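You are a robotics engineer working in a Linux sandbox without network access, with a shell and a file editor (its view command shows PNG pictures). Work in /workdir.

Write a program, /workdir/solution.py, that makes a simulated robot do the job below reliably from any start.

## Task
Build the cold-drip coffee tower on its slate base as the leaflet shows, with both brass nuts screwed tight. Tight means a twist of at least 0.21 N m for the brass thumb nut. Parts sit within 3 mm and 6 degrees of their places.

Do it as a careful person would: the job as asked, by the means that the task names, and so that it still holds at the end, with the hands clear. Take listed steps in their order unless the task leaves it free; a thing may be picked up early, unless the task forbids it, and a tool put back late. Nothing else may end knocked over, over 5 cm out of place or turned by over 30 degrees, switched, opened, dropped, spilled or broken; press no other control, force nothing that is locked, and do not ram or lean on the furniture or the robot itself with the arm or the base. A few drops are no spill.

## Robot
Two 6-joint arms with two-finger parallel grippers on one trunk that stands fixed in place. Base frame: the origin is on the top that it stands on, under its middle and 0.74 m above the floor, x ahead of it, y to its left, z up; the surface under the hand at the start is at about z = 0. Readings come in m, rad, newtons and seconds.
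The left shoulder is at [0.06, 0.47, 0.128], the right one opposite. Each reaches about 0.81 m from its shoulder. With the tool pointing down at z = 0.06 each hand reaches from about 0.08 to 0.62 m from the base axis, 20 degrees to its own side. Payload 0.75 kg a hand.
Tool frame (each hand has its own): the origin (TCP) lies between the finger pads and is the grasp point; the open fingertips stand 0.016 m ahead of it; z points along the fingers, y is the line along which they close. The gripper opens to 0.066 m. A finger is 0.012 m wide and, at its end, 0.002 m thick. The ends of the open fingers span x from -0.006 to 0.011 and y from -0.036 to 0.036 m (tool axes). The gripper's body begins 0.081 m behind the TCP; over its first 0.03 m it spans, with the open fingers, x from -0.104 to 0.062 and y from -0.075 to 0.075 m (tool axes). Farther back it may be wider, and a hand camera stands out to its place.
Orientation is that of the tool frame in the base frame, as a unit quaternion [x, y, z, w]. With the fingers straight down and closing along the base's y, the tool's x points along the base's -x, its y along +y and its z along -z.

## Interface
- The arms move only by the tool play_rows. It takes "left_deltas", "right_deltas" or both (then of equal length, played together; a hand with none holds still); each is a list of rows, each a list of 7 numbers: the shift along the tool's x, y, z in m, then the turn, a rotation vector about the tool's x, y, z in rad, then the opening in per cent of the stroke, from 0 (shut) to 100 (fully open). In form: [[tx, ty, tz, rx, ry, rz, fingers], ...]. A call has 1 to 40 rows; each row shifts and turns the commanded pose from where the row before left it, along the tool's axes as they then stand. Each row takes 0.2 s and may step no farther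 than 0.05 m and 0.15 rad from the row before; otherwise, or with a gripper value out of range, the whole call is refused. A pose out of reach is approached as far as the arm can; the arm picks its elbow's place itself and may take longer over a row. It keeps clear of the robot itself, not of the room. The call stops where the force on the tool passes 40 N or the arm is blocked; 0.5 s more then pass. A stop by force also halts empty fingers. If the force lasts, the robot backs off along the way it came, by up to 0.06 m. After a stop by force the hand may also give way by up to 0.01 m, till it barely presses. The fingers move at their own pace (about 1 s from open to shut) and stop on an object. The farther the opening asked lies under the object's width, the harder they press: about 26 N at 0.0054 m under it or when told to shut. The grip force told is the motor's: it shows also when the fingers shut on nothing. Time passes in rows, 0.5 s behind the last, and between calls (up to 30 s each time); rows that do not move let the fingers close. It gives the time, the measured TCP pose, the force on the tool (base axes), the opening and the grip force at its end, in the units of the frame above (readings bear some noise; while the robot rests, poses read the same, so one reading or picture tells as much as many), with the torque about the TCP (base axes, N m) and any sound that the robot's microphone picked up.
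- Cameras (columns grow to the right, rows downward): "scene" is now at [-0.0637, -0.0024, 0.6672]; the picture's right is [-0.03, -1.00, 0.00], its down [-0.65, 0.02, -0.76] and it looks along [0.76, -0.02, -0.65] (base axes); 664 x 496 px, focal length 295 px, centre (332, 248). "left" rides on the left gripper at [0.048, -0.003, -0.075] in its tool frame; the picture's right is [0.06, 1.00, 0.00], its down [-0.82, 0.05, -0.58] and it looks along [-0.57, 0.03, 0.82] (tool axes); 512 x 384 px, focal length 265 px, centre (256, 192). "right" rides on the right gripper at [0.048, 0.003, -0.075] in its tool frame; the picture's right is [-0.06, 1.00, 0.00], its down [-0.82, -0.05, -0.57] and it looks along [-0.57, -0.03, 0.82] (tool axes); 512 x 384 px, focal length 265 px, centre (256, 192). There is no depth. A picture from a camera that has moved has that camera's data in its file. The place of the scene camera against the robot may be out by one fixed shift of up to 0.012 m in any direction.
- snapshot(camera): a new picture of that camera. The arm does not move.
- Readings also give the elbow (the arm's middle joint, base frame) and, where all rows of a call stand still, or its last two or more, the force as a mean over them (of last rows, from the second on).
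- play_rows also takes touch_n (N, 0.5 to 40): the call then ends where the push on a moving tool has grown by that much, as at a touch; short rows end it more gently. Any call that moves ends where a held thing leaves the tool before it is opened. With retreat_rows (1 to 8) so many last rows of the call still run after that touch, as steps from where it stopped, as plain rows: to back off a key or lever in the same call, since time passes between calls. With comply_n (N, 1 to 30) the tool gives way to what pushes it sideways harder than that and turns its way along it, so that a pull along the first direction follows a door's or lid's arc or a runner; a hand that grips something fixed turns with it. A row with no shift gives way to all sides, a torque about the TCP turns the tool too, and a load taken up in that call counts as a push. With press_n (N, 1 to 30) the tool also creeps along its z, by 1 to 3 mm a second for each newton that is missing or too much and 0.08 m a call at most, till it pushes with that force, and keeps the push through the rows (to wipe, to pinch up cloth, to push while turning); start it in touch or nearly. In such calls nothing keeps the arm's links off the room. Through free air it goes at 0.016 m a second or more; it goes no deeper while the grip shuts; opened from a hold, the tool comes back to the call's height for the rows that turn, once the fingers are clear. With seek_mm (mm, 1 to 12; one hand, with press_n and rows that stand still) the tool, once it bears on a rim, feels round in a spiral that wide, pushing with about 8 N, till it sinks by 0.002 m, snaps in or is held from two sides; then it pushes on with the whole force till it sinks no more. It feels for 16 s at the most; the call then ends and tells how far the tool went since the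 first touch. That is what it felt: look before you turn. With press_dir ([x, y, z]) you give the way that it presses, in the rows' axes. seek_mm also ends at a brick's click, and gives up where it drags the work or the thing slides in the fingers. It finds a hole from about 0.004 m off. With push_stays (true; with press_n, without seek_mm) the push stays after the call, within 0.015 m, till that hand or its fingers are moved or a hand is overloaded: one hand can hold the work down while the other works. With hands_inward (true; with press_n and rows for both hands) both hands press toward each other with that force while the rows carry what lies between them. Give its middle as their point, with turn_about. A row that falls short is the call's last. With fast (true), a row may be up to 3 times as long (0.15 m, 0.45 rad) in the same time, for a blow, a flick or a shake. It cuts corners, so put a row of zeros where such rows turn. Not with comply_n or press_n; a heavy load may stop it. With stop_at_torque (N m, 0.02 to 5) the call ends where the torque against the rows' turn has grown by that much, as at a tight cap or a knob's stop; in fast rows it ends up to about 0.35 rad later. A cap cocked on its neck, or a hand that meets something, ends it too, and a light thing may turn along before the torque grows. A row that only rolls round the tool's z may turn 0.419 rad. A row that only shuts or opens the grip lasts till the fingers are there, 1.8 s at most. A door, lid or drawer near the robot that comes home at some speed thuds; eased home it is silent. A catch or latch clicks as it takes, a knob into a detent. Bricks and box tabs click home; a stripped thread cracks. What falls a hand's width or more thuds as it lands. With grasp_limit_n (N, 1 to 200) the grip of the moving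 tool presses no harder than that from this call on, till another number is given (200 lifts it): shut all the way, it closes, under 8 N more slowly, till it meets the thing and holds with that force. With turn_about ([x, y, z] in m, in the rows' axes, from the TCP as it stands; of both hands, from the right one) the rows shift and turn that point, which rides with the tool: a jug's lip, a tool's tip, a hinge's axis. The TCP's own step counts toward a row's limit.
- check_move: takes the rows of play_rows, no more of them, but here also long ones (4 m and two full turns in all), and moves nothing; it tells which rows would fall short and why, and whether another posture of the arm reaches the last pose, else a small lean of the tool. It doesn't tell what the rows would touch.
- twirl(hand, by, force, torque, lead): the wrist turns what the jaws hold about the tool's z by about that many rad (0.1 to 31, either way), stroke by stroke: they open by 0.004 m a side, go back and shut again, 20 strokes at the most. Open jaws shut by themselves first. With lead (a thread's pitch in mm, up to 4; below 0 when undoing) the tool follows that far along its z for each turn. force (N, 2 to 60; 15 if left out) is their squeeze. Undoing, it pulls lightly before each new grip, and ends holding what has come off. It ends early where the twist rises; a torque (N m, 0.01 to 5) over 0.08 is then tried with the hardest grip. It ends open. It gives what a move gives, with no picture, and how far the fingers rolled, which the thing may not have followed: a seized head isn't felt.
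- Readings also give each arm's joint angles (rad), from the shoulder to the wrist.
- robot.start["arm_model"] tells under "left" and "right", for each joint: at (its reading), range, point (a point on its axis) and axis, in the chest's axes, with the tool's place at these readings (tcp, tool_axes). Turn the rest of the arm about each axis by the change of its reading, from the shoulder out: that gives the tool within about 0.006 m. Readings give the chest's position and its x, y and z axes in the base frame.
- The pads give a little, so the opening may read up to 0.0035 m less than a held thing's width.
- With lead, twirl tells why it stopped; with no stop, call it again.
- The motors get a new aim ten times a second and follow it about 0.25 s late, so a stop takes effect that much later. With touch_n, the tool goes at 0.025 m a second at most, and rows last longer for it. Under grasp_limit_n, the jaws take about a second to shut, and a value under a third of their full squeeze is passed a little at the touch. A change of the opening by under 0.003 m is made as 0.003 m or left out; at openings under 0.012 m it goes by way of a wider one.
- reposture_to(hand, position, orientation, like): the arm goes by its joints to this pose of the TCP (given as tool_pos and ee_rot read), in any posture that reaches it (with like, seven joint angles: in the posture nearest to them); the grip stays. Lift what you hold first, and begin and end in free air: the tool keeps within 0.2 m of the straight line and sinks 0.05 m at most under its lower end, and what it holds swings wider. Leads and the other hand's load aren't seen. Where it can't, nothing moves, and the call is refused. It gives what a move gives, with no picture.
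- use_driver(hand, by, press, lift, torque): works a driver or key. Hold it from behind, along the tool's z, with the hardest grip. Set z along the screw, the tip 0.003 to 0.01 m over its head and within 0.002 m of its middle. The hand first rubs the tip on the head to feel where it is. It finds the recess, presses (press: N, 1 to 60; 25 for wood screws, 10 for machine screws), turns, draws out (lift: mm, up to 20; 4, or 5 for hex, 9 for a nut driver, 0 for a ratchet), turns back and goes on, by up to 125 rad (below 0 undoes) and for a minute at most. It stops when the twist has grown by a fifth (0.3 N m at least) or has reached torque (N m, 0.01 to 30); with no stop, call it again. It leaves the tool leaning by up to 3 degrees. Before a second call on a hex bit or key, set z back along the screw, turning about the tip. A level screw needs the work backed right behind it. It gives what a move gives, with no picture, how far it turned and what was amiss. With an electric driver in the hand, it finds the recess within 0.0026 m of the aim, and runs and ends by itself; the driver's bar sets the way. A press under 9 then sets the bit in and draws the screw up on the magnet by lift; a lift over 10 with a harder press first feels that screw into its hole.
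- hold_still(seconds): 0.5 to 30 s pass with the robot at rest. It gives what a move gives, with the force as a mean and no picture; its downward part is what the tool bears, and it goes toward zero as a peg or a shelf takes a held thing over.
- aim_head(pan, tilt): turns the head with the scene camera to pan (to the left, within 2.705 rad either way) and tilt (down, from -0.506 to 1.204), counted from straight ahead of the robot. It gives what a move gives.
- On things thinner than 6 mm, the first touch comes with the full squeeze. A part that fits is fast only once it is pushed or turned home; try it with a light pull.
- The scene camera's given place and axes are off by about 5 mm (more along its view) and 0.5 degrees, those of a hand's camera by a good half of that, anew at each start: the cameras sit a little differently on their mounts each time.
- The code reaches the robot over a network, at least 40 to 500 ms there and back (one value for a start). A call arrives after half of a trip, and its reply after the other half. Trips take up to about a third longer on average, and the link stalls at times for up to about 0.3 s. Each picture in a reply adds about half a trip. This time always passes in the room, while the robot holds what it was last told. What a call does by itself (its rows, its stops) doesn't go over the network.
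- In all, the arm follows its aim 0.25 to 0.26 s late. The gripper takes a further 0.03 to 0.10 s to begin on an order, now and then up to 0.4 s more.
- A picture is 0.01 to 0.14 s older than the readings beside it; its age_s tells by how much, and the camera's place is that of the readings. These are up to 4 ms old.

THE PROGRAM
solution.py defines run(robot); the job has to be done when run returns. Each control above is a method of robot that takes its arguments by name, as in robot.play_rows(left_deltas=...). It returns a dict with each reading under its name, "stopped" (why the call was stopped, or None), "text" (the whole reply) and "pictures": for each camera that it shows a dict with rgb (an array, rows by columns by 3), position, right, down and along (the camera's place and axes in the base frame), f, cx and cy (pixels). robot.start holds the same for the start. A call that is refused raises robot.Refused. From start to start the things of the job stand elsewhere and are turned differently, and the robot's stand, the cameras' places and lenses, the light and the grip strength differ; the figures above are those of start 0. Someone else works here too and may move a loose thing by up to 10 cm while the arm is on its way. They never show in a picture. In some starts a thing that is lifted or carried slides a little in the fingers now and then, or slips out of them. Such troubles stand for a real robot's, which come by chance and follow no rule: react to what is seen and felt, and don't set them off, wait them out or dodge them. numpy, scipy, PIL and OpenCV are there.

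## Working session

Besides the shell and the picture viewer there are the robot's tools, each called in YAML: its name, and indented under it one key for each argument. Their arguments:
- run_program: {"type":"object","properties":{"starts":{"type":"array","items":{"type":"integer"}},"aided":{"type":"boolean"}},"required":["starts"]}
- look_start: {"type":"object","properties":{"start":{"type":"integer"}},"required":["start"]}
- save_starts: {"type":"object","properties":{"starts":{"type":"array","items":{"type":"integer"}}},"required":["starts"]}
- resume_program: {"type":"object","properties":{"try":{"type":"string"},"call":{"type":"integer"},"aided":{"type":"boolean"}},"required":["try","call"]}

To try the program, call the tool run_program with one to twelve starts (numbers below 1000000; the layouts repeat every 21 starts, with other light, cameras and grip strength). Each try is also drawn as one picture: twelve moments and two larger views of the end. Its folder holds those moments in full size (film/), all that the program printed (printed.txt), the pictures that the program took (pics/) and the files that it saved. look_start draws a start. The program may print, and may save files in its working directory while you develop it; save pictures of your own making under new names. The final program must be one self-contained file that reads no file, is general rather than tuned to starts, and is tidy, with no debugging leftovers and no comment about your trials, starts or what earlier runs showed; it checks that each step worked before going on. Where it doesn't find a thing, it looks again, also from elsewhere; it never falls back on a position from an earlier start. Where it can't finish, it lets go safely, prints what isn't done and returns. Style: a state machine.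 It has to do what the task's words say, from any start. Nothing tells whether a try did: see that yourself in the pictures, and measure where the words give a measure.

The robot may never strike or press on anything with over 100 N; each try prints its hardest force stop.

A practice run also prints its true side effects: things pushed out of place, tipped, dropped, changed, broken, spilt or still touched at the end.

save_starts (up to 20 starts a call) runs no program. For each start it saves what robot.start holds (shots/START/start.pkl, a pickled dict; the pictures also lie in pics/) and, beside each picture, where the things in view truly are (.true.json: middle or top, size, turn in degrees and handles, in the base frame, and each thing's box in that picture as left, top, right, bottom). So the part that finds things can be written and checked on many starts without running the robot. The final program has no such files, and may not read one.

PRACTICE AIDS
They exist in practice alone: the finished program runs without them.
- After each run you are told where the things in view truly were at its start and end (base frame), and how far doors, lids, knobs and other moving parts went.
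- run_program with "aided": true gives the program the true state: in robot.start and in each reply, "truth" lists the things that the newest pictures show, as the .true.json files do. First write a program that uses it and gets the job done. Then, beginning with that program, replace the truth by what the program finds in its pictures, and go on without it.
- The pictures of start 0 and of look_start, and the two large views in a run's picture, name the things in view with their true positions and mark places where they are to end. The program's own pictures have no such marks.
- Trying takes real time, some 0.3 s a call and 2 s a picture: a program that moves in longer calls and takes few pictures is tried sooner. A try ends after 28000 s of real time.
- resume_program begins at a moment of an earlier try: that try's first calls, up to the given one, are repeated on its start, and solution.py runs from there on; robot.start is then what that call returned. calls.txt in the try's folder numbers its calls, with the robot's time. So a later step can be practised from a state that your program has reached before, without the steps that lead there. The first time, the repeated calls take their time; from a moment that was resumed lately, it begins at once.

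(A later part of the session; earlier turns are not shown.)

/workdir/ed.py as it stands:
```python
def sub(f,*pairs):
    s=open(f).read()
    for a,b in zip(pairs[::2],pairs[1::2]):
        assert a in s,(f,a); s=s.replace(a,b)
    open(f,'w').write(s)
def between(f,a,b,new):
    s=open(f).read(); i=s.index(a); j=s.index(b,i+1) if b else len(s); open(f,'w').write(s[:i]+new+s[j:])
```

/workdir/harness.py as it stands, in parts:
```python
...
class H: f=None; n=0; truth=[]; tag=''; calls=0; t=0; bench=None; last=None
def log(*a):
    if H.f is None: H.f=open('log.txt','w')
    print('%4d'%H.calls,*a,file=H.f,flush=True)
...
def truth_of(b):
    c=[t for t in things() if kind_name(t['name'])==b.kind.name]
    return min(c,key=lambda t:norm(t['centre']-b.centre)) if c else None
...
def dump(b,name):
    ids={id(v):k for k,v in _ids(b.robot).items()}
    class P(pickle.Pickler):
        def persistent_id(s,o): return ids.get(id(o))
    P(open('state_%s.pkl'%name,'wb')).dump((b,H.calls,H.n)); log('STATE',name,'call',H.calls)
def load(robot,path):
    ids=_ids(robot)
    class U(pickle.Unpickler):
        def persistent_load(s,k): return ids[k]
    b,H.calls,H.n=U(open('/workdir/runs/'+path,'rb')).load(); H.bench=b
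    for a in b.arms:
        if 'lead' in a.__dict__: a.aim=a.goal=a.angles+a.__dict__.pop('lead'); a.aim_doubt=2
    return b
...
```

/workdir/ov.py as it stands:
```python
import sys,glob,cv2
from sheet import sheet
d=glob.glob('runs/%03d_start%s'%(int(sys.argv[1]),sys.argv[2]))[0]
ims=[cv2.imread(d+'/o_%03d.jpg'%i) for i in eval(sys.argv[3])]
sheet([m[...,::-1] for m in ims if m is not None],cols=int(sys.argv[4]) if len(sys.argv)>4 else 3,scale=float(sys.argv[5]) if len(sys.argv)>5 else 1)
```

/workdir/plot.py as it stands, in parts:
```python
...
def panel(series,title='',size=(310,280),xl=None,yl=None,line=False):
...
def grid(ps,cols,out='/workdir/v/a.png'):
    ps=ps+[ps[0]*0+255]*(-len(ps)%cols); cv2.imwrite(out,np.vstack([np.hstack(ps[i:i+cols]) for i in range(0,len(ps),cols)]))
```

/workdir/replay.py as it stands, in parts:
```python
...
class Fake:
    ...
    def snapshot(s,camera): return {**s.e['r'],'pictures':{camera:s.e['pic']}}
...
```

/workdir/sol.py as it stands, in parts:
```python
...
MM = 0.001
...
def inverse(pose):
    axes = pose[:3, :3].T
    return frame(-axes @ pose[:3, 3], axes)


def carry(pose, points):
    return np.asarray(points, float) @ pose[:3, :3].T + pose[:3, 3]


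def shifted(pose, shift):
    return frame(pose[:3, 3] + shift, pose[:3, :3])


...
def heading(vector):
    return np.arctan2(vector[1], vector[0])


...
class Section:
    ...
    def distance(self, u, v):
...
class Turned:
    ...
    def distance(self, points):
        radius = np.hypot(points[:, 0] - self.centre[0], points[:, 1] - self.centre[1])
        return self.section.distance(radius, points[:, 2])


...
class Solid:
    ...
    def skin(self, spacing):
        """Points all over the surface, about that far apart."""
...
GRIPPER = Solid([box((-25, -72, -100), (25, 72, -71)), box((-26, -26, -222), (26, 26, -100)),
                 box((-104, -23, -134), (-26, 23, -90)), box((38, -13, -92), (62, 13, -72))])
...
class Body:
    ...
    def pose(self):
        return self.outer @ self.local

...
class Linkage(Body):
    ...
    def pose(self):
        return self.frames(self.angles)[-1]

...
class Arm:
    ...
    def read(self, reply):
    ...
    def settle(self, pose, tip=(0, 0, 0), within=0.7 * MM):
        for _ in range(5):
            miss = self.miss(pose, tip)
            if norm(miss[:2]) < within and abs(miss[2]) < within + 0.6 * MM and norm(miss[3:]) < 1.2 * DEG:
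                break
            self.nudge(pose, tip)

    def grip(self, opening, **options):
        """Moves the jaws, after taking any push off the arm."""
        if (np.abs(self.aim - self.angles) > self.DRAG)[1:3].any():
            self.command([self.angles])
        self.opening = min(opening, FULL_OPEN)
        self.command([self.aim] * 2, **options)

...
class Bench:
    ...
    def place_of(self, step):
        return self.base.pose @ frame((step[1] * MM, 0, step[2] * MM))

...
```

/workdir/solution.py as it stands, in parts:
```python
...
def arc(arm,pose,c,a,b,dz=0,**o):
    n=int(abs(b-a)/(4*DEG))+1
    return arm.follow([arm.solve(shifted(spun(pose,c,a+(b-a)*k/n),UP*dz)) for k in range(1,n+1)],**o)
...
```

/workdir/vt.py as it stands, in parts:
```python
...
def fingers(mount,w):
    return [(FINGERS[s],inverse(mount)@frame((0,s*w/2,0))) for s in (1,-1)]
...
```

resume_program:
  try: "017_start9"
  call: 429
  aided: true

```text
start 9: the program ran to its end; ended at 832 s after 109 calls; force stops 0; side effects: none; picture: runs/022_start9/film.png
truly, at the start (base frame, m): slate tower base middle [0.493, -0.021, 0.013], turned -162.0 degrees; cherry post middle [0.502, -0.411, 0.026], turned 86.0 degrees; cherry post middle [0.505, -0.361, 0.026], turned 86.0 degrees; wide tower shelf middle [0.516, -0.292, 0.021], turned 176.0 degrees; narrow tower shelf middle [0.521, -0.212, 0.021], turned 176.0 degrees; amber glass carafe middle [0.406, 0.165, 0.04], turned -115.0 degrees; china funnel middle [0.548, 0.191, 0.023], turned -175.0 degrees; glass brewing beaker middle [0.389, 0.286, 0.032], turned 97.0 degrees; steel coffee sieve middle [0.478, 0.297, 0.029], turned 97.0 degrees; drip spreader middle [0.628, 0.108, 0.013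], turned 70.0 degrees; brass dripper middle [0.436, 0.43, 0.03], turned -88.0 degrees; blue water globe middle [0.377, 0.383, 0.043], turned 97.0 degrees; cherry globe stopper middle [0.512, 0.429, 0.021], turned -93.0 degrees; brass thumb nut middle [0.598, 0.239, 0.017], turned 21.0 degrees; brass thumb nut middle [0.443, 0.37, 0.017], turned 156.0 degrees; coffee tower leaflet middle [0.196, -0.018, 0.133], turned 95.0 degrees
truly, at the end (base frame, m): slate tower base middle [0.493, -0.021, 0.013], turned -162.0 degrees; cherry post middle [0.554, -0.001, 0.119], turned -71.0 degrees; cherry post middle [0.431, -0.042, 0.119], turned 16.0 degrees; wide tower shelf middle [0.493, -0.022, 0.132], turned -162.0 degrees; narrow tower shelf middle [0.493, -0.022, 0.212], turned -162.0 degrees; amber glass carafe middle [0.492, -0.021, 0.052], turned -41.0 degrees; china funnel middle [0.492, -0.022, 0.083], turned -153.0 degrees; glass brewing beaker middle [0.493, -0.022, 0.128], turned 176.0 degrees; steel coffee sieve middle [0.493, -0.022, 0.141], turned 145.0 degrees; drip spreader middle [0.493, -0.022, 0.166], turned 45.0 degrees; brass dripper middle [0.436, 0.43, 0.03], turned -87.0 degrees; cherry globe stopper middle [0.512, 0.429, 0.021], turned -93.0 degrees; brass thumb nut middle [0.431, -0.042, 0.231], turned 8.0 degrees; brass thumb nut middle [0.443, 0.37, 0.017], turned 156.0 degrees; coffee tower leaflet middle [0.196, -0.018, 0.133], turned 95.0 degrees; tower frame board middle [0.515, -0.307, 0.008], turned 86.0 degrees
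```

```bash
cd /workdir && cut -c1-200 runs/022_start9/log.txt
```

```text
 429  0.9 b  29 l 57 r0 q3 1.40 q4  1.19 q5 0.98  1.0 b -26 l 57 r0 q3 1.21 q4  0.77 q5 0.76
 434 fit 76 sup 0.76 len 552
 434 fit 76 sup 0.63 len 217 | 0.63 nut tilt 1.4 err [-1.1 -0.4  1.5] ttilt 0
 436 fit 77 sup 0.62 len 263 | 0.62 nut tilt 2.0 err [-1.1 -0.5  1.7] ttilt 0
 439    nudge rows 8 miss [ 1.2  6.6 -3.  -0.2 -0.2  1.4] z 32.9 F [-4.6 -1.2 12. ] lead [ 8.7 12.3  9.1 -2.  -3.7 -9.3]
 440    nudge rows 8 miss [ 1.   6.6 -3.2 -0.2 -0.1  1.4] z 33.1 F [-2.4 -2.2 10.2] lead [  8.9  12.2   9.4  -1.7  -2.1 -10. ]
 441    nudge rows 8 miss [ 1.1  5.8 -2.8  0.5 -0.   1. ] z 32.7 F [ 1.  -5.1 10.8] lead [ 7.8 13.5  8.1  0.8  0.2 -3.2]
 442    nudge rows 8 miss [ 1.1  5.4 -2.6  0.7  0.   0.8] z 32.5 F [ 0.4 -5.3 11. ] lead [ 7.7 12.8  9.6  2.2 -1.7 -1.3]
 443    nudge rows 8 miss [ 1.   5.4 -2.4  0.8  0.   0.8] z 32.3 F [-2.  -5.2 12.7] lead [ 7.6 12.6  9.7  2.9 -1.1 -0.4]
 445 grip 0.0 -> 26.8 force 25.7
 447 fit 78 sup 0.57 len 283 | 0.57 nut tilt 1.1 err [-2.1 -2.   1.3] ttilt 3 grasp [ 0.3  0.1 -0.3 -0.1  1.6  0. ]
 447 fit 78 sup 0.80 len 442
 449 fit 79 sup 0.64 len 278 | 0.64 nut tilt 1.2 err [-2.   2.3  1.1] ttilt 3 grasp [-0.1  0.2  0.8 -0.4  1.1  0.2]
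 449 fit 79 sup 0.80 len 1371
 451 span 18.0 -69.0
 453 fit 80 sup 0.61 len 270 | 0.61 nut tilt 1.0 err [-2.   1.6  0.8] ttilt 2 grasp [ 0.1  0.6  1.4 -0.   0.1 -0.4]
 453 fit 80 sup 0.76 len 1435
 454 hover est [433.3 -37.5 236.2] true [0.435, -0.039, 0.245] -19.0 2 F [-4.0, 10.8, -4.7] T [-0.07, -0.09, -0.09] post [(0.119, 0), (0.119, 0)] base [0.493, -0.021] -162.0
 455 STATE hover call 455
 456    nudge rows 8 miss [-1.2 -0.8  0.5  0.7  0.5  0.6] z 234.3 F [-1.4  3.5 -0.3] lead [-2.7  7.3  3.4 -2.7 -4.   0.4]
 457    nudge rows 8 miss [-0.6 -0.2  0.7  0.7  0.5  0.7] z 234.1 F [-2.3  7.8 -3. ] lead [-2.4  9.5 -4.  -2.   2.6  2.8]
 458    nudge rows 8 miss [-0.2 -0.8 -0.8  0.5  0.2  0.5] z 229.9 F [ 1.3 -3.2  2.6] lead [-0.4  9.9  5.3 -2.3 -3.6  0.7]
 459    nudge rows 8 miss [ 0.3 -0.3 -0.5  0.6 -0.   0.5] z 224.6 F [-0.9  0.8  0.4] lead [ 1.1 11.4  3.5 -0.6 -1.9  3.5]
 460    nudge rows 8 miss [-1.1  0.9 -5.2  0.6  0.9  0.7] z 224.3 F [-0.9  0.   5.1] lead [  2.9  11.3   9.7 -14.3   1.7   2.4]
 461    nudge rows 8 miss [-0.3  0.1 -9.9  0.8  1.1  0.8] z 224.3 F [-3.8  6.8  4.7] lead [  4.4  20.7   7.2 -19.1   2.9   0.5]
 461 left 0.007462876978859612
 462 down est [431.1 -41.8 224.3] true [0.433, -0.043, 0.233] -20.0 1 F [-3.8, 6.8, 4.7] T [-0.11, -0.21, -0.14] post [(0.119, 0), (0.119, 1)] base [0.493, -0.021] -162.0
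 465 turned est [432.  -40.1 224.1] true [0.43, -0.043, 0.233] -106.0 0 F [-8.3, 6.9, -2.0] T [-0.11, -0.08, 0.2] post [(0.119, 0), (0.119, 0)] base [0.493, -0.021] -162.0
 467 grip 40.0 -> 39.6 force 0.0
 468 open est [432.4 -39.3 224.1] true [0.431, -0.042, 0.233] -106.0 0 F [0.3, -0.2, -0.9] T [-0.01, -0.09, 0.14] post [(0.119, 0), (0.119, 0)] base [0.493, -0.021] -162.0
 472 grip 0.0 -> 26.8 force 25.1
 473 shut est [431.  -39.3 226.7] true [0.431, -0.041, 0.233] -108.0 0 F [-2.9, 6.6, 0.8] T [-0.09, -0.1, -0.11] post [(0.119, 0), (0.119, 0)] base [0.493, -0.021] -162.0
 475 turned est [432.2 -41.3 226.4] true [0.431, -0.042, 0.233] 165.0 0 F [-7.3, 6.6, -0.8] T [-0.12, -0.02, 0.17] post [(0.119, 0), (0.119, 0)] base [0.493, -0.021] -162.0
 477 grip 40.0 -> 40.0 force 0.1
 478 open est [432.3 -41.3 226.5] true [0.431, -0.042, 0.233] 165.0 0 F [4.1, -3.5, 2.2] T [0.06, -0.06, 0.02] post [(0.119, 0), (0.119, 0)] base [0.493, -0.021] -162.0
 480 grip 0.0 -> 27.2 force 25.2
 481 shut est [430.6 -42.3 225.3] true [0.431, -0.043, 0.233] 165.0 0 F [-3.7, 12.4, 0.6] T [-0.07, -0.14, -0.14] post [(0.119, 0), (0.119, 0)] base [0.493, -0.021] -162.0
 483 turned est [432.  -41.2 225.3] true [0.431, -0.042, 0.232] 78.0 0 F [-8.4, 7.0, 0.3] T [0.03, -0.04, 0.16] post [(0.119, 0), (0.119, 0)] base [0.493, -0.021] -162.0
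 485 grip 40.0 -> 40.0 force 0.1
 486 open est [432.  -41.  225.3] true [0.431, -0.042, 0.232] 78.0 0 F [-5.3, 2.9, -1.9] T [-0.09, -0.08, 0.12] post [(0.119, 0), (0.119, 0)] base [0.493, -0.021] -162.0
 489 grip 0.0 -> 27.2 force 24.8
 490 shut est [431.4 -41.7 224.4] true [0.431, -0.043, 0.232] 78.0 0 F [-4.2, 11.5, 0.8] T [-0.09, -0.12, -0.11] post [(0.119, 0), (0.119, 0)] base [0.493, -0.021] -162.0
 492 turned est [431.9 -41.2 224.1] true [0.431, -0.042, 0.232] -9.0 0 F [-6.9, 6.0, 0.3] T [-0.05, -0.17, 0.19] post [(0.119, 0), (0.119, 0)] base [0.493, -0.021] -162.0
 494 grip 40.0 -> 40.0 force 0.1
 495 open est [433.  -41.4 223.7] true [0.431, -0.042, 0.232] -9.0 0 F [7.1, -5.0, 2.6] T [0.05, 0.11, -0.13] post [(0.119, 0), (0.119, 0)] base [0.493, -0.021] -162.0
 497 grip 0.0 -> 27.2 force 25.0
 498 shut est [430.5 -42.  224.3] true [0.431, -0.043, 0.232] -9.0 0 F [-4.2, 11.6, 0.3] T [-0.14, 0.06, -0.13] post [(0.119, 0), (0.119, 0)] base [0.493, -0.021] -162.0
 500 turned est [432.1 -41.  224.1] true [0.431, -0.042, 0.232] -95.0 0 F [-1.5, 0.7, 0.2] T [0.11, -0.12, 0.08] post [(0.119, 0), (0.119, 0)] base [0.493, -0.021] -162.0
 502 grip 40.0 -> 40.4 force 0.1
 503 open est [432.2 -40.9 224.1] true [0.431, -0.042, 0.232] -95.0 0 F [0.9, -0.3, -1.1] T [-0.04, -0.06, 0.06] post [(0.119, 0), (0.119, 0)] base [0.493, -0.021] -162.0
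 506 grip 0.0 -> 27.2 force 24.9
 507 shut est [431.1 -40.8 224.5] true [0.431, -0.042, 0.232] -95.0 0 F [-3.8, 10.9, 0.3] T [-0.11, -0.13, -0.15] post [(0.119, 0), (0.119, 0)] base [0.493, -0.021] -162.0
 509 turned est [432.2 -40.9 224.3] true [0.431, -0.041, 0.231] 178.0 0 F [-8.0, 6.9, 0.6] T [-0.01, -0.22, 0.17] post [(0.119, 0), (0.119, 0)] base [0.493, -0.021] -162.0
 511 grip 40.0 -> 40.0 force 0.0
 512 open est [431.6 -40.6 224.5] true [0.431, -0.042, 0.231] 178.0 0 F [-4.0, 2.2, -2.3] T [0.0, -0.14, 0.15] post [(0.119, 0), (0.119, 0)] base [0.493, -0.021] -162.0
 514    nudge rows 8 miss [ 0.7  1.5  0.   0.2 -0.1 -0.1] z 242.0 F [  3.8 -10.5   2.7] lead [-0.6 -8.6  0.5  0.5  2.6  3.1]
 515    nudge rows 8 miss [ 0.7 -0.1  1.8 -0.2 -0.2 -0.4] z 240.2 F [ 3.  -9.1  0.6] lead [ 2.1 -8.3 -2.5  0.2 -0.7  2.8]
 516    nudge rows 8 miss [ 0.7 -0.1  1.8 -0.3 -0.2 -0.4] z 240.2 F [ 0.7 -0.9 -2.5] lead [ 1.9 -8.7 -2.6  0.9 -1.   1. ]
 517    nudge rows 8 miss [ 0.7 -0.1  1.7 -0.3 -0.2 -0.4] z 240.3 F [ 1.3 -0.6 -2.5] lead [ 2.  -8.7 -2.7  0.7 -1.   1.3]
 518    nudge rows 8 miss [ 0.6 -0.1 -0.  -0.4 -0.1 -0.3] z 242.0 F [-0.8  1.9 -3.5] lead [ 2.  -8.5  0.6  0.7 -2.5 -2.2]
 519 grip 0.0 -> 26.8 force 24.9
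 520 shut est [430.4 -41.9 224.5] true [0.432, -0.043, 0.232] -178.0 1 F [3.0, -9.7, 0.9] T [0.14, 0.05, 0.19] post [(0.119, 0), (0.119, 1)] base [0.493, -0.021] -162.0
 522 turned est [432.4 -39.6 224.2] true [0.431, -0.042, 0.231] 95.0 0 F [-9.0, 6.6, -0.5] T [-0.07, -0.22, 0.19] post [(0.119, 0), (0.119, 0)] base [0.493, -0.021] -162.0
 524 grip 40.0 -> 39.6 force 0.0
 525 open est [432.2 -39.1 224.1] true [0.431, -0.042, 0.231] 95.0 0 F [-1.5, -0.4, -2.4] T [-0.1, -0.08, 0.15] post [(0.119, 0), (0.119, 0)] base [0.493, -0.021] -162.0
 527    nudge rows 8 miss [ 0.8  0.9 -1.4  0.4  0.2 -0.1] z 243.4 F [ 2.2 -3.9  1.9] lead [ 3.1  6.7  1.2 -3.5  0.1  3.9]
 528    nudge rows 8 miss [ 0.2  0.3 -1.3  0.3  0.2 -0.2] z 243.3 F [ 0.2 -4.8  1.7] lead [ 2.5  6.6  1.2 -2.9 -0.3  4.1]
 530 grip 0.0 -> 26.8 force 25.3
 531 shut est [431.1 -41.8 225.6] true [0.431, -0.043, 0.231] 95.0 0 F [1.0, -3.4, 2.6] T [0.12, 0.01, 0.17] post [(0.119, 0), (0.119, 0)] base [0.493, -0.021] -162.0
 533 turned est [432.3 -40.1 225.3] true [0.431, -0.041, 0.231] 9.0 0 F [-8.0, 5.4, -1.1] T [0.01, -0.27, 0.21] post [(0.119, 0), (0.119, 0)] base [0.493, -0.021] -162.0
 535 grip 40.0 -> 39.6 force 0.0
 536 open est [432.7 -39.5 225.9] true [0.431, -0.042, 0.231] 8.0 0 F [4.2, -3.3, 1.9] T [0.17, 0.02, -0.11] post [(0.119, 0), (0.119, 0)] base [0.493, -0.021] -162.0
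 538 STATE eight call 538
```

```bash
cd /workdir; cp solution.py nut2.py; head -2 runs/022_start9/calls.txt; tail -2 runs/022_start9/calls.txt; ls runs/022_start9/o_*; cat > t.py <<'EOF'
from harness import *
b=load(None,'022_start9/state_hover.pkl') if 0 else load(object(),'017_start9/state_9.pkl'); arm=b.arms[0]
st,rec=pickle.load(open('runs/022_start9/rec.pkl','rb'))
for n,k,r in rec[7:12]:
    arm.read(r); print(r['left_force'],r['left_wrist_torque'],arm.pose[:3,3]*1e3)
for nm,P in (('grip',carry(arm.pose,GRIPPER.skin(4*MM))),*[('f',carry(f.pose,f.solid.skin(3*MM))) for f in arm.fingers.values()]):
    for t in b.things:
        d=t.solid.distance(carry(inverse(t.pose),P))
        if d.min()<.025: print(nm,t.kind.name,d.min()*1e3,carry(inverse(arm.pose),P[d.argmin()])*1e3,P[d.argmin()]*1e3)
X=[];Y=[]
for run,h in (('017_start9','left'),('022_start9','left')):
  for n,k,r in pickle.load(open('runs/%s/rec.pkl'%run,'rb'))[1]:
    if n=='play_rows' and 'left_deltas' in k and r['left_finger_force']<1:
        arm.read(r); X.append(np.cross(-.2*arm.pose[:3,2],r['left_force'])); Y.append(r['left_wrist_torque'])
X=np.array(X);Y=np.array(Y)
from plot import *
grid([panel([(X[:,j],Y[:,j])],size=(400,300),yl=(-.5,.5)) for j in range(3)],3,'v/b.png')
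EOF
python3 t.py; python3 ov.py 22 9 "[76,77,80,82,84,87,101,108]" 4 0.9; python3 -c "
import cv2,numpy as np
a=cv2.imread('v/a.png');b=cv2.imread('v/b.png');cv2.imwrite('v/a.png',np.vstack([a,np.pad(b,((0,0),(0,a.shape[1]-b.shape[1]),(0,0)))]))"
```

```text
1 8.4 s play_rows
2 17.0 s play_rows
537 832.0 s play_rows
538 832.1 s snapshot
runs/022_start9/o_076.jpg
runs/022_start9/o_077.jpg
runs/022_start9/o_078.jpg
runs/022_start9/o_079.jpg
runs/022_start9/o_080.jpg
runs/022_start9/o_082.jpg
runs/022_start9/o_084.jpg
runs/022_start9/o_087.jpg
runs/022_start9/o_094.jpg
runs/022_start9/o_101.jpg
runs/022_start9/o_108.jpg
[-5.7, 4.0, 2.5] [0.02, 0.0, 0.01] [582.4 230.1  37.4]
[-9.4, 4.6, 7.1] [-0.21, 0.52, 0.02] [590.2 229.7  34.6]
[-4.6, -1.2, 12.0] [-0.42, 1.18, -0.24] [591.  229.1  33.1]
[-2.4, -2.2, 10.2] [-0.61, 1.19, -0.33] [591.2 229.1  33.3]
[1.0, -5.1, 10.8] [-0.35, 1.02, -0.04] [591.1 229.9  32.8]
f nut 2.500000176951289 [ 3.4 20.9 14.6] [590.3 253.4  22.5]
f nut 10.394922985922488 [  8.3 -20.8  15.8] [609.2 216.2  17.4]
```

View /workdir/v/a.png

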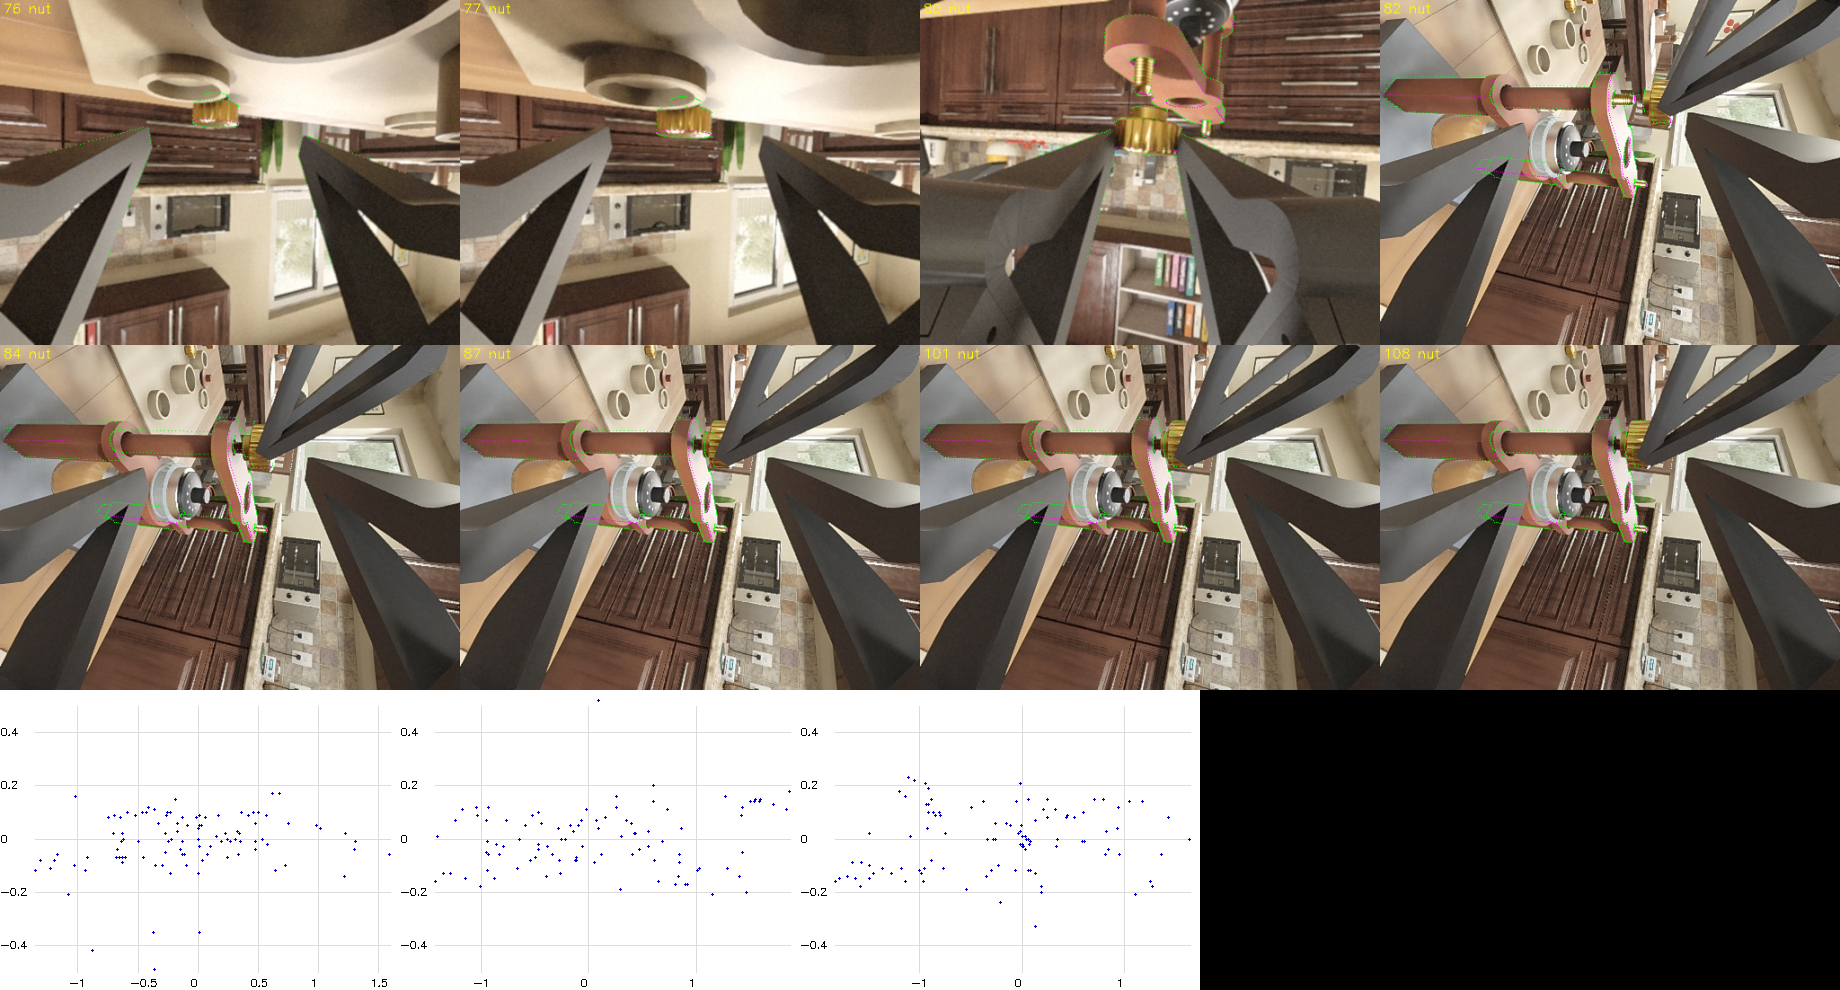

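```bash
cd /workdir && python3 - <<'EOF'
from ed import *
between('solution.py','@guarded','','''@guarded
def run(robot):
    b=load(robot,'022_start9/state_eight.pkl'); arm=b.arms[0]; step=STEPS[10]; H.tag='nut'; nut=arm.load
    def tell(s):
        robot.snapshot(camera='scene'); t=truth_of(nut); log(s,'tool %.1f'%(heading(arm.pose[:,1])/DEG),'w %.1f'%(arm.width*1e3),'true',t['centre'],t['yaw'],t['tilt'],'F',arm.reply['left_force'],'T',arm.reply['left_wrist_torque'],'post',[(truth_of(p)['centre'][2],truth_of(p)['tilt'],truth_of(p)['yaw']) for p in b.all('post')],'base',truth_of(b.base)['centre'][:2],truth_of(b.base)['yaw'])
    place=b.place_of(step); c=place[:3,3]; p0,sw=arm.p0,arm.sw
    for k in range(8,21):
        p=shifted(p0,-UP*k*.3*MM); arm.settle(p,PAD,1*MM); arm.grip(0)
        arc(arm,p,c,0,sw,-2*MM,free=False); log(k,arm.reply['left_wrist_torque']); arm.grip(40*MM); arc(arm,p,c,sw,0)
    tell('21'); dump(b,'21')
    for k in range(21,26):
        p=shifted(p0,-UP*k*.3*MM); arm.settle(p,PAD,1*MM); arm.grip(0)
        for j in range(6): arc(arm,p,c,sw*j/6,sw*(j+1)/6,-2*MM,free=False); tell(k)
        arm.grip(40*MM); arc(arm,p,c,sw,0); tell('back')
    log(truth_of(nut))
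''')
EOF
```

```text
(no output)
```

resume_program:
  try: "022_start9"
  call: 538
  aided: true

```text
start 9: the program ran to its end; ended at 1176 s after 154 calls; force stops 0; side effects: none; picture: runs/023_start9/film.png
truly, at the start (base frame, m): slate tower base middle [0.493, -0.021, 0.013], turned -162.0 degrees; cherry post middle [0.502, -0.411, 0.026], turned 86.0 degrees; cherry post middle [0.505, -0.361, 0.026], turned 86.0 degrees; wide tower shelf middle [0.516, -0.292, 0.021], turned 176.0 degrees; narrow tower shelf middle [0.521, -0.212, 0.021], turned 176.0 degrees; amber glass carafe middle [0.406, 0.165, 0.04], turned -115.0 degrees; china funnel middle [0.548, 0.191, 0.023], turned -175.0 degrees; glass brewing beaker middle [0.389, 0.286, 0.032], turned 97.0 degrees; steel coffee sieve middle [0.478, 0.297, 0.029], turned 97.0 degrees; drip spreader middle [0.628, 0.108, 0.013], turned 70.0 degrees; brass dripper middle [0.436, 0.43, 0.03], turned -88.0 degrees; blue water globe middle [0.377, 0.383, 0.043], turned 97.0 degrees; cherry globe stopper middle [0.512, 0.429, 0.021], turned -93.0 degrees; brass thumb nut middle [0.598, 0.239, 0.017], turned 21.0 degrees; brass thumb nut middle [0.443, 0.37, 0.017], turned 156.0 degrees; coffee tower leaflet middle [0.196, -0.018, 0.133], turned 95.0 degrees
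truly, at the end (base frame, m): slate tower base middle [0.492, -0.023, 0.013], turned -161.0 degrees; cherry post middle [0.554, -0.001, 0.119], turned -71.0 degrees; cherry post middle [0.431, -0.044, 0.119], turned 18.0 degrees; wide tower shelf middle [0.492, -0.022, 0.132], turned -161.0 degrees; narrow tower shelf middle [0.492, -0.022, 0.212], turned -160.0 degrees; amber glass carafe middle [0.492, -0.022, 0.052], turned -40.0 degrees; china funnel middle [0.492, -0.023, 0.083], turned -152.0 degrees; glass brewing beaker middle [0.492, -0.021, 0.128], turned 173.0 degrees; steel coffee sieve middle [0.492, -0.021, 0.141], turned 145.0 degrees; drip spreader middle [0.491, -0.02, 0.166], turned 47.0 degrees; brass dripper middle [0.436, 0.43, 0.03], turned -87.0 degrees; cherry globe stopper middle [0.512, 0.429, 0.021], turned -93.0 degrees; brass thumb nut middle [0.431, -0.044, 0.226], turned -24.0 degrees; brass thumb nut middle [0.443, 0.37, 0.017], turned 156.0 degrees; coffee tower leaflet middle [0.196, -0.018, 0.133], turned 95.0 degrees; tower frame board middle [0.515, -0.307, 0.008], turned 86.0 degrees
```

```bash
cd /workdir && grep -v "nudge\|grip" runs/023_start9/log.txt | cut -c1-220
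```

```text
 543 8 [0.02, -0.14, 0.19]
 547 9 [-0.07, -0.22, 0.19]
 552 10 [-0.06, -0.2, 0.22]
 556 11 [-0.03, -0.15, 0.18]
 561 12 [-0.2, -0.15, 0.17]
 567 13 [0.01, -0.28, 0.19]
 572 14 [-0.23, -0.18, 0.14]
 577 15 [-0.05, -0.17, 0.17]
 582 16 [0.05, -0.16, 0.2]
 588 17 [-0.08, -0.17, 0.2]
 593 18 [-0.05, -0.14, 0.2]
 598 19 [-0.12, -0.06, 0.16]
 603 20 [-0.02, -0.15, 0.19]
 607 21 tool 81.7 w 40.0 true [0.431, -0.042, 0.227] -37.0 0 F [-4.4, 11.8, -3.8] T [-0.11, -0.06, -0.18] post [(0.119, 0, -72.0), (0.119, 0, 16.0)] base [0.493, -0.021] -162.0
 607 STATE 21 call 607
 610 21 tool 67.0 w 27.2 true [0.431, -0.042, 0.227] -52.0 0 F [4.4, -10.8, 3.7] T [0.2, -0.04, 0.17] post [(0.119, 0, -72.0), (0.119, 0, 16.0)] base [0.493, -0.021] -162.0
 612 21 tool 52.8 w 27.2 true [0.43, -0.042, 0.227] -66.0 0 F [2.5, -6.6, 0.8] T [0.1, 0.01, 0.08] post [(0.119, 0, -72.0), (0.119, 0, 16.0)] base [0.493, -0.021] -162.0
 614 21 tool 38.3 w 27.2 true [0.431, -0.042, 0.227] -81.0 0 F [4.8, -7.5, 1.9] T [0.22, 0.04, 0.07] post [(0.119, 0, -72.0), (0.119, 0, 16.0)] base [0.493, -0.021] -162.0
 616 21 tool 23.1 w 27.2 true [0.431, -0.042, 0.227] -96.0 0 F [-3.9, 4.0, 0.3] T [0.03, -0.28, 0.13] post [(0.119, 0, -72.0), (0.119, 0, 16.0)] base [0.493, -0.021] -162.0
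 618 21 tool 8.9 w 27.2 true [0.43, -0.042, 0.227] -110.0 0 F [-5.5, 3.3, -0.5] T [-0.01, -0.18, 0.19] post [(0.119, 0, -72.0), (0.119, 0, 16.0)] base [0.493, -0.021] -162.0
 620 21 tool -5.4 w 27.2 true [0.43, -0.042, 0.227] -125.0 0 F [-8.1, 7.4, -0.7] T [-0.1, -0.09, 0.18] post [(0.119, 0, -72.0), (0.119, 0, 15.0)] base [0.493, -0.021] -162.0
 624 back tool 81.1 w 40.0 true [0.431, -0.042, 0.227] -125.0 0 F [-4.6, 10.7, -3.8] T [-0.09, -0.12, -0.12] post [(0.119, 0, -72.0), (0.119, 0, 16.0)] base [0.493, -0.021] -162.0
 627 22 tool 67.4 w 27.2 true [0.431, -0.042, 0.227] -138.0 0 F [4.7, -10.8, 2.0] T [0.18, -0.04, 0.18] post [(0.119, 0, -72.0), (0.119, 0, 16.0)] base [0.493, -0.021] -162.0
 629 22 tool 52.7 w 27.2 true [0.43, -0.042, 0.227] -153.0 0 F [3.6, -7.3, 1.5] T [0.16, -0.08, 0.12] post [(0.119, 0, -72.0), (0.119, 0, 16.0)] base [0.493, -0.021] -162.0
 631 22 tool 37.9 w 27.2 true [0.43, -0.042, 0.226] -168.0 0 F [6.4, -8.4, 2.3] T [0.23, 0.03, 0.04] post [(0.119, 0, -72.0), (0.119, 0, 16.0)] base [0.493, -0.021] -162.0
 633 22 tool 23.6 w 27.2 true [0.43, -0.041, 0.226] 178.0 0 F [-5.1, 5.2, 0.6] T [-0.08, -0.28, 0.13] post [(0.119, 0, -72.0), (0.119, 0, 16.0)] base [0.493, -0.021] -162.0
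 635 22 tool 8.9 w 27.2 true [0.43, -0.041, 0.226] 164.0 0 F [-7.1, 5.8, -0.1] T [-0.01, -0.28, 0.15] post [(0.119, 0, -72.0), (0.119, 0, 16.0)] base [0.493, -0.021] -162.0
 637 22 tool -5.1 w 27.2 true [0.43, -0.041, 0.226] 150.0 0 F [-7.2, 5.6, -0.4] T [0.03, -0.3, 0.21] post [(0.119, 0, -72.0), (0.119, 0, 16.0)] base [0.493, -0.021] -162.0
 641 back tool 81.3 w 40.4 true [0.431, -0.042, 0.226] 150.0 0 F [-1.7, 5.8, -1.7] T [-0.08, -0.08, -0.14] post [(0.119, 0, -72.0), (0.119, 0, 16.0)] base [0.493, -0.021] -162.0
 644 23 tool 67.5 w 27.2 true [0.43, -0.042, 0.226] 136.0 0 F [3.3, -6.3, 1.5] T [0.1, -0.08, 0.15] post [(0.119, 0, -72.0), (0.119, 0, 16.0)] base [0.493, -0.021] -162.0
 646 23 tool 52.9 w 27.2 true [0.431, -0.043, 0.226] 122.0 0 F [5.2, -10.1, 1.9] T [0.22, 0.0, 0.14] post [(0.119, 0, -72.0), (0.119, 0, 16.0)] base [0.493, -0.021] -162.0
 648 23 tool 38.4 w 27.2 true [0.431, -0.042, 0.226] 108.0 0 F [4.0, -6.2, 0.6] T [0.09, -0.13, 0.02] post [(0.119, 0, -72.0), (0.119, 0, 16.0)] base [0.493, -0.021] -162.0
 650 23 tool 23.7 w 27.2 true [0.431, -0.042, 0.226] 93.0 0 F [-6.0, 5.9, 0.1] T [0.0, -0.27, 0.12] post [(0.119, 0, -72.0), (0.119, 0, 16.0)] base [0.493, -0.021] -162.0
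 652 23 tool 9.1 w 27.2 true [0.43, -0.041, 0.226] 79.0 0 F [-5.4, 6.4, 0.0] T [0.02, -0.31, 0.17] post [(0.119, 0, -72.0), (0.119, 0, 16.0)] base [0.493, -0.021] -162.0
 654 23 tool -5.2 w 27.2 true [0.43, -0.041, 0.226] 65.0 0 F [-8.1, 7.2, 0.4] T [0.04, -0.25, 0.13] post [(0.119, 0, -72.0), (0.119, 0, 16.0)] base [0.493, -0.021] -162.0
 658 back tool 81.5 w 40.0 true [0.431, -0.042, 0.226] 65.0 0 F [-3.4, 11.5, -3.8] T [-0.1, -0.05, -0.16] post [(0.119, 0, -72.0), (0.119, 0, 16.0)] base [0.493, -0.021] -162.0
 661 24 tool 67.2 w 26.8 true [0.431, -0.043, 0.226] 51.0 0 F [4.8, -9.5, 3.3] T [0.15, 0.11, 0.18] post [(0.119, 0, -72.0), (0.119, 0, 16.0)] base [0.493, -0.021] -162.0
 663 24 tool 52.7 w 26.8 true [0.431, -0.042, 0.226] 37.0 0 F [4.7, -8.1, 1.2] T [0.17, -0.1, 0.15] post [(0.119, 0, -72.0), (0.119, 0, 16.0)] base [0.493, -0.021] -162.0
 665 24 tool 37.9 w 26.8 true [0.43, -0.041, 0.226] 23.0 0 F [5.4, -8.6, 2.9] T [0.21, -0.05, 0.04] post [(0.119, 0, -72.0), (0.119, 0, 16.0)] base [0.493, -0.021] -162.0
 667 24 tool 23.3 w 26.8 true [0.43, -0.041, 0.226] 8.0 0 F [-5.5, 5.3, 0.1] T [-0.06, -0.29, 0.15] post [(0.119, 0, -72.0), (0.119, 0, 16.0)] base [0.493, -0.021] -162.0
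 669 24 tool 9.1 w 26.8 true [0.43, -0.04, 0.226] -6.0 0 F [-5.9, 6.7, -0.3] T [0.06, -0.29, 0.16] post [(0.119, 0, -72.0), (0.119, 0, 16.0)] base [0.493, -0.021] -162.0
 671 24 tool -5.0 w 26.8 true [0.43, -0.041, 0.226] -20.0 0 F [-8.2, 6.0, 0.0] T [0.0, -0.23, 0.28] post [(0.119, 0, -72.0), (0.119, 0, 15.0)] base [0.493, -0.021] -162.0
 675 back tool 81.5 w 39.6 true [0.431, -0.042, 0.226] -19.0 0 F [-2.8, 9.1, -2.4] T [-0.1, -0.05, -0.15] post [(0.119, 0, -72.0), (0.119, 0, 16.0)] base [0.493, -0.021] -162.0
 678 25 tool 67.3 w 27.2 true [0.431, -0.043, 0.226] -27.0 0 F [4.7, -10.9, 2.7] T [0.07, 0.13, 0.35] post [(0.119, 1, -72.0), (0.119, 0, 15.0)] base [0.493, -0.021] -162.0
 680 25 tool 52.4 w 26.4 true [0.432, -0.046, 0.226] -25.0 1 F [3.4, -9.4, 3.1] T [0.21, 0.05, 0.14] post [(0.119, 1, -72.0), (0.119, 1, 16.0)] base [0.493, -0.021] -162.0
 681   ! play_rows ['stopped in row 3 (left hand): the held thing left the tool; the commanded pose is now the measured one']
 682 25 tool 42.2 w 0.0 true [0.436, -0.056, 0.226] -23.0 4 F [-2.7, 4.1, -0.4] T [-0.18, -0.03, -0.09] post [(0.119, 3, -72.0), (0.119, 4, 18.0)] base [0.493, -0.021] -162.0
 684 25 tool 22.9 w 0.0 true [0.437, -0.059, 0.226] -23.0 5 F [-7.9, 5.5, 2.1] T [-0.12, -0.15, 0.1] post [(0.119, 3, -72.0), (0.119, 5, 19.0)] base [0.493, -0.021] -162.0
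 686 25 tool 8.3 w 0.0 true [0.437, -0.059, 0.226] -23.0 5 F [-9.2, 7.4, 0.0] T [-0.07, -0.16, 0.1] post [(0.119, 3, -72.0), (0.119, 5, 19.0)] base [0.493, -0.021] -162.0
 688 25 tool -6.0 w 0.0 true [0.437, -0.057, 0.226] -23.0 4 F [-10.1, 8.5, -0.5] T [-0.09, -0.11, 0.11] post [(0.119, 3, -72.0), (0.119, 4, 18.0)] base [0.493, -0.021] -162.0
 692 back tool 81.7 w 40.0 true [0.431, -0.044, 0.226] -24.0 0 F [-4.3, 12.5, -3.0] T [-0.12, -0.06, -0.14] post [(0.119, 0, -71.0), (0.119, 0, 18.0)] base [0.492, -0.023] -161.0
 692 {'name': 'brass thumb nut', 'centre': [0.431, -0.044, 0.226], 'size': [0.028, 0.028, 0.018], 'yaw': -24.0, 'tilt': 0, 'foot_top_z': [0.216, 0.235]}
```

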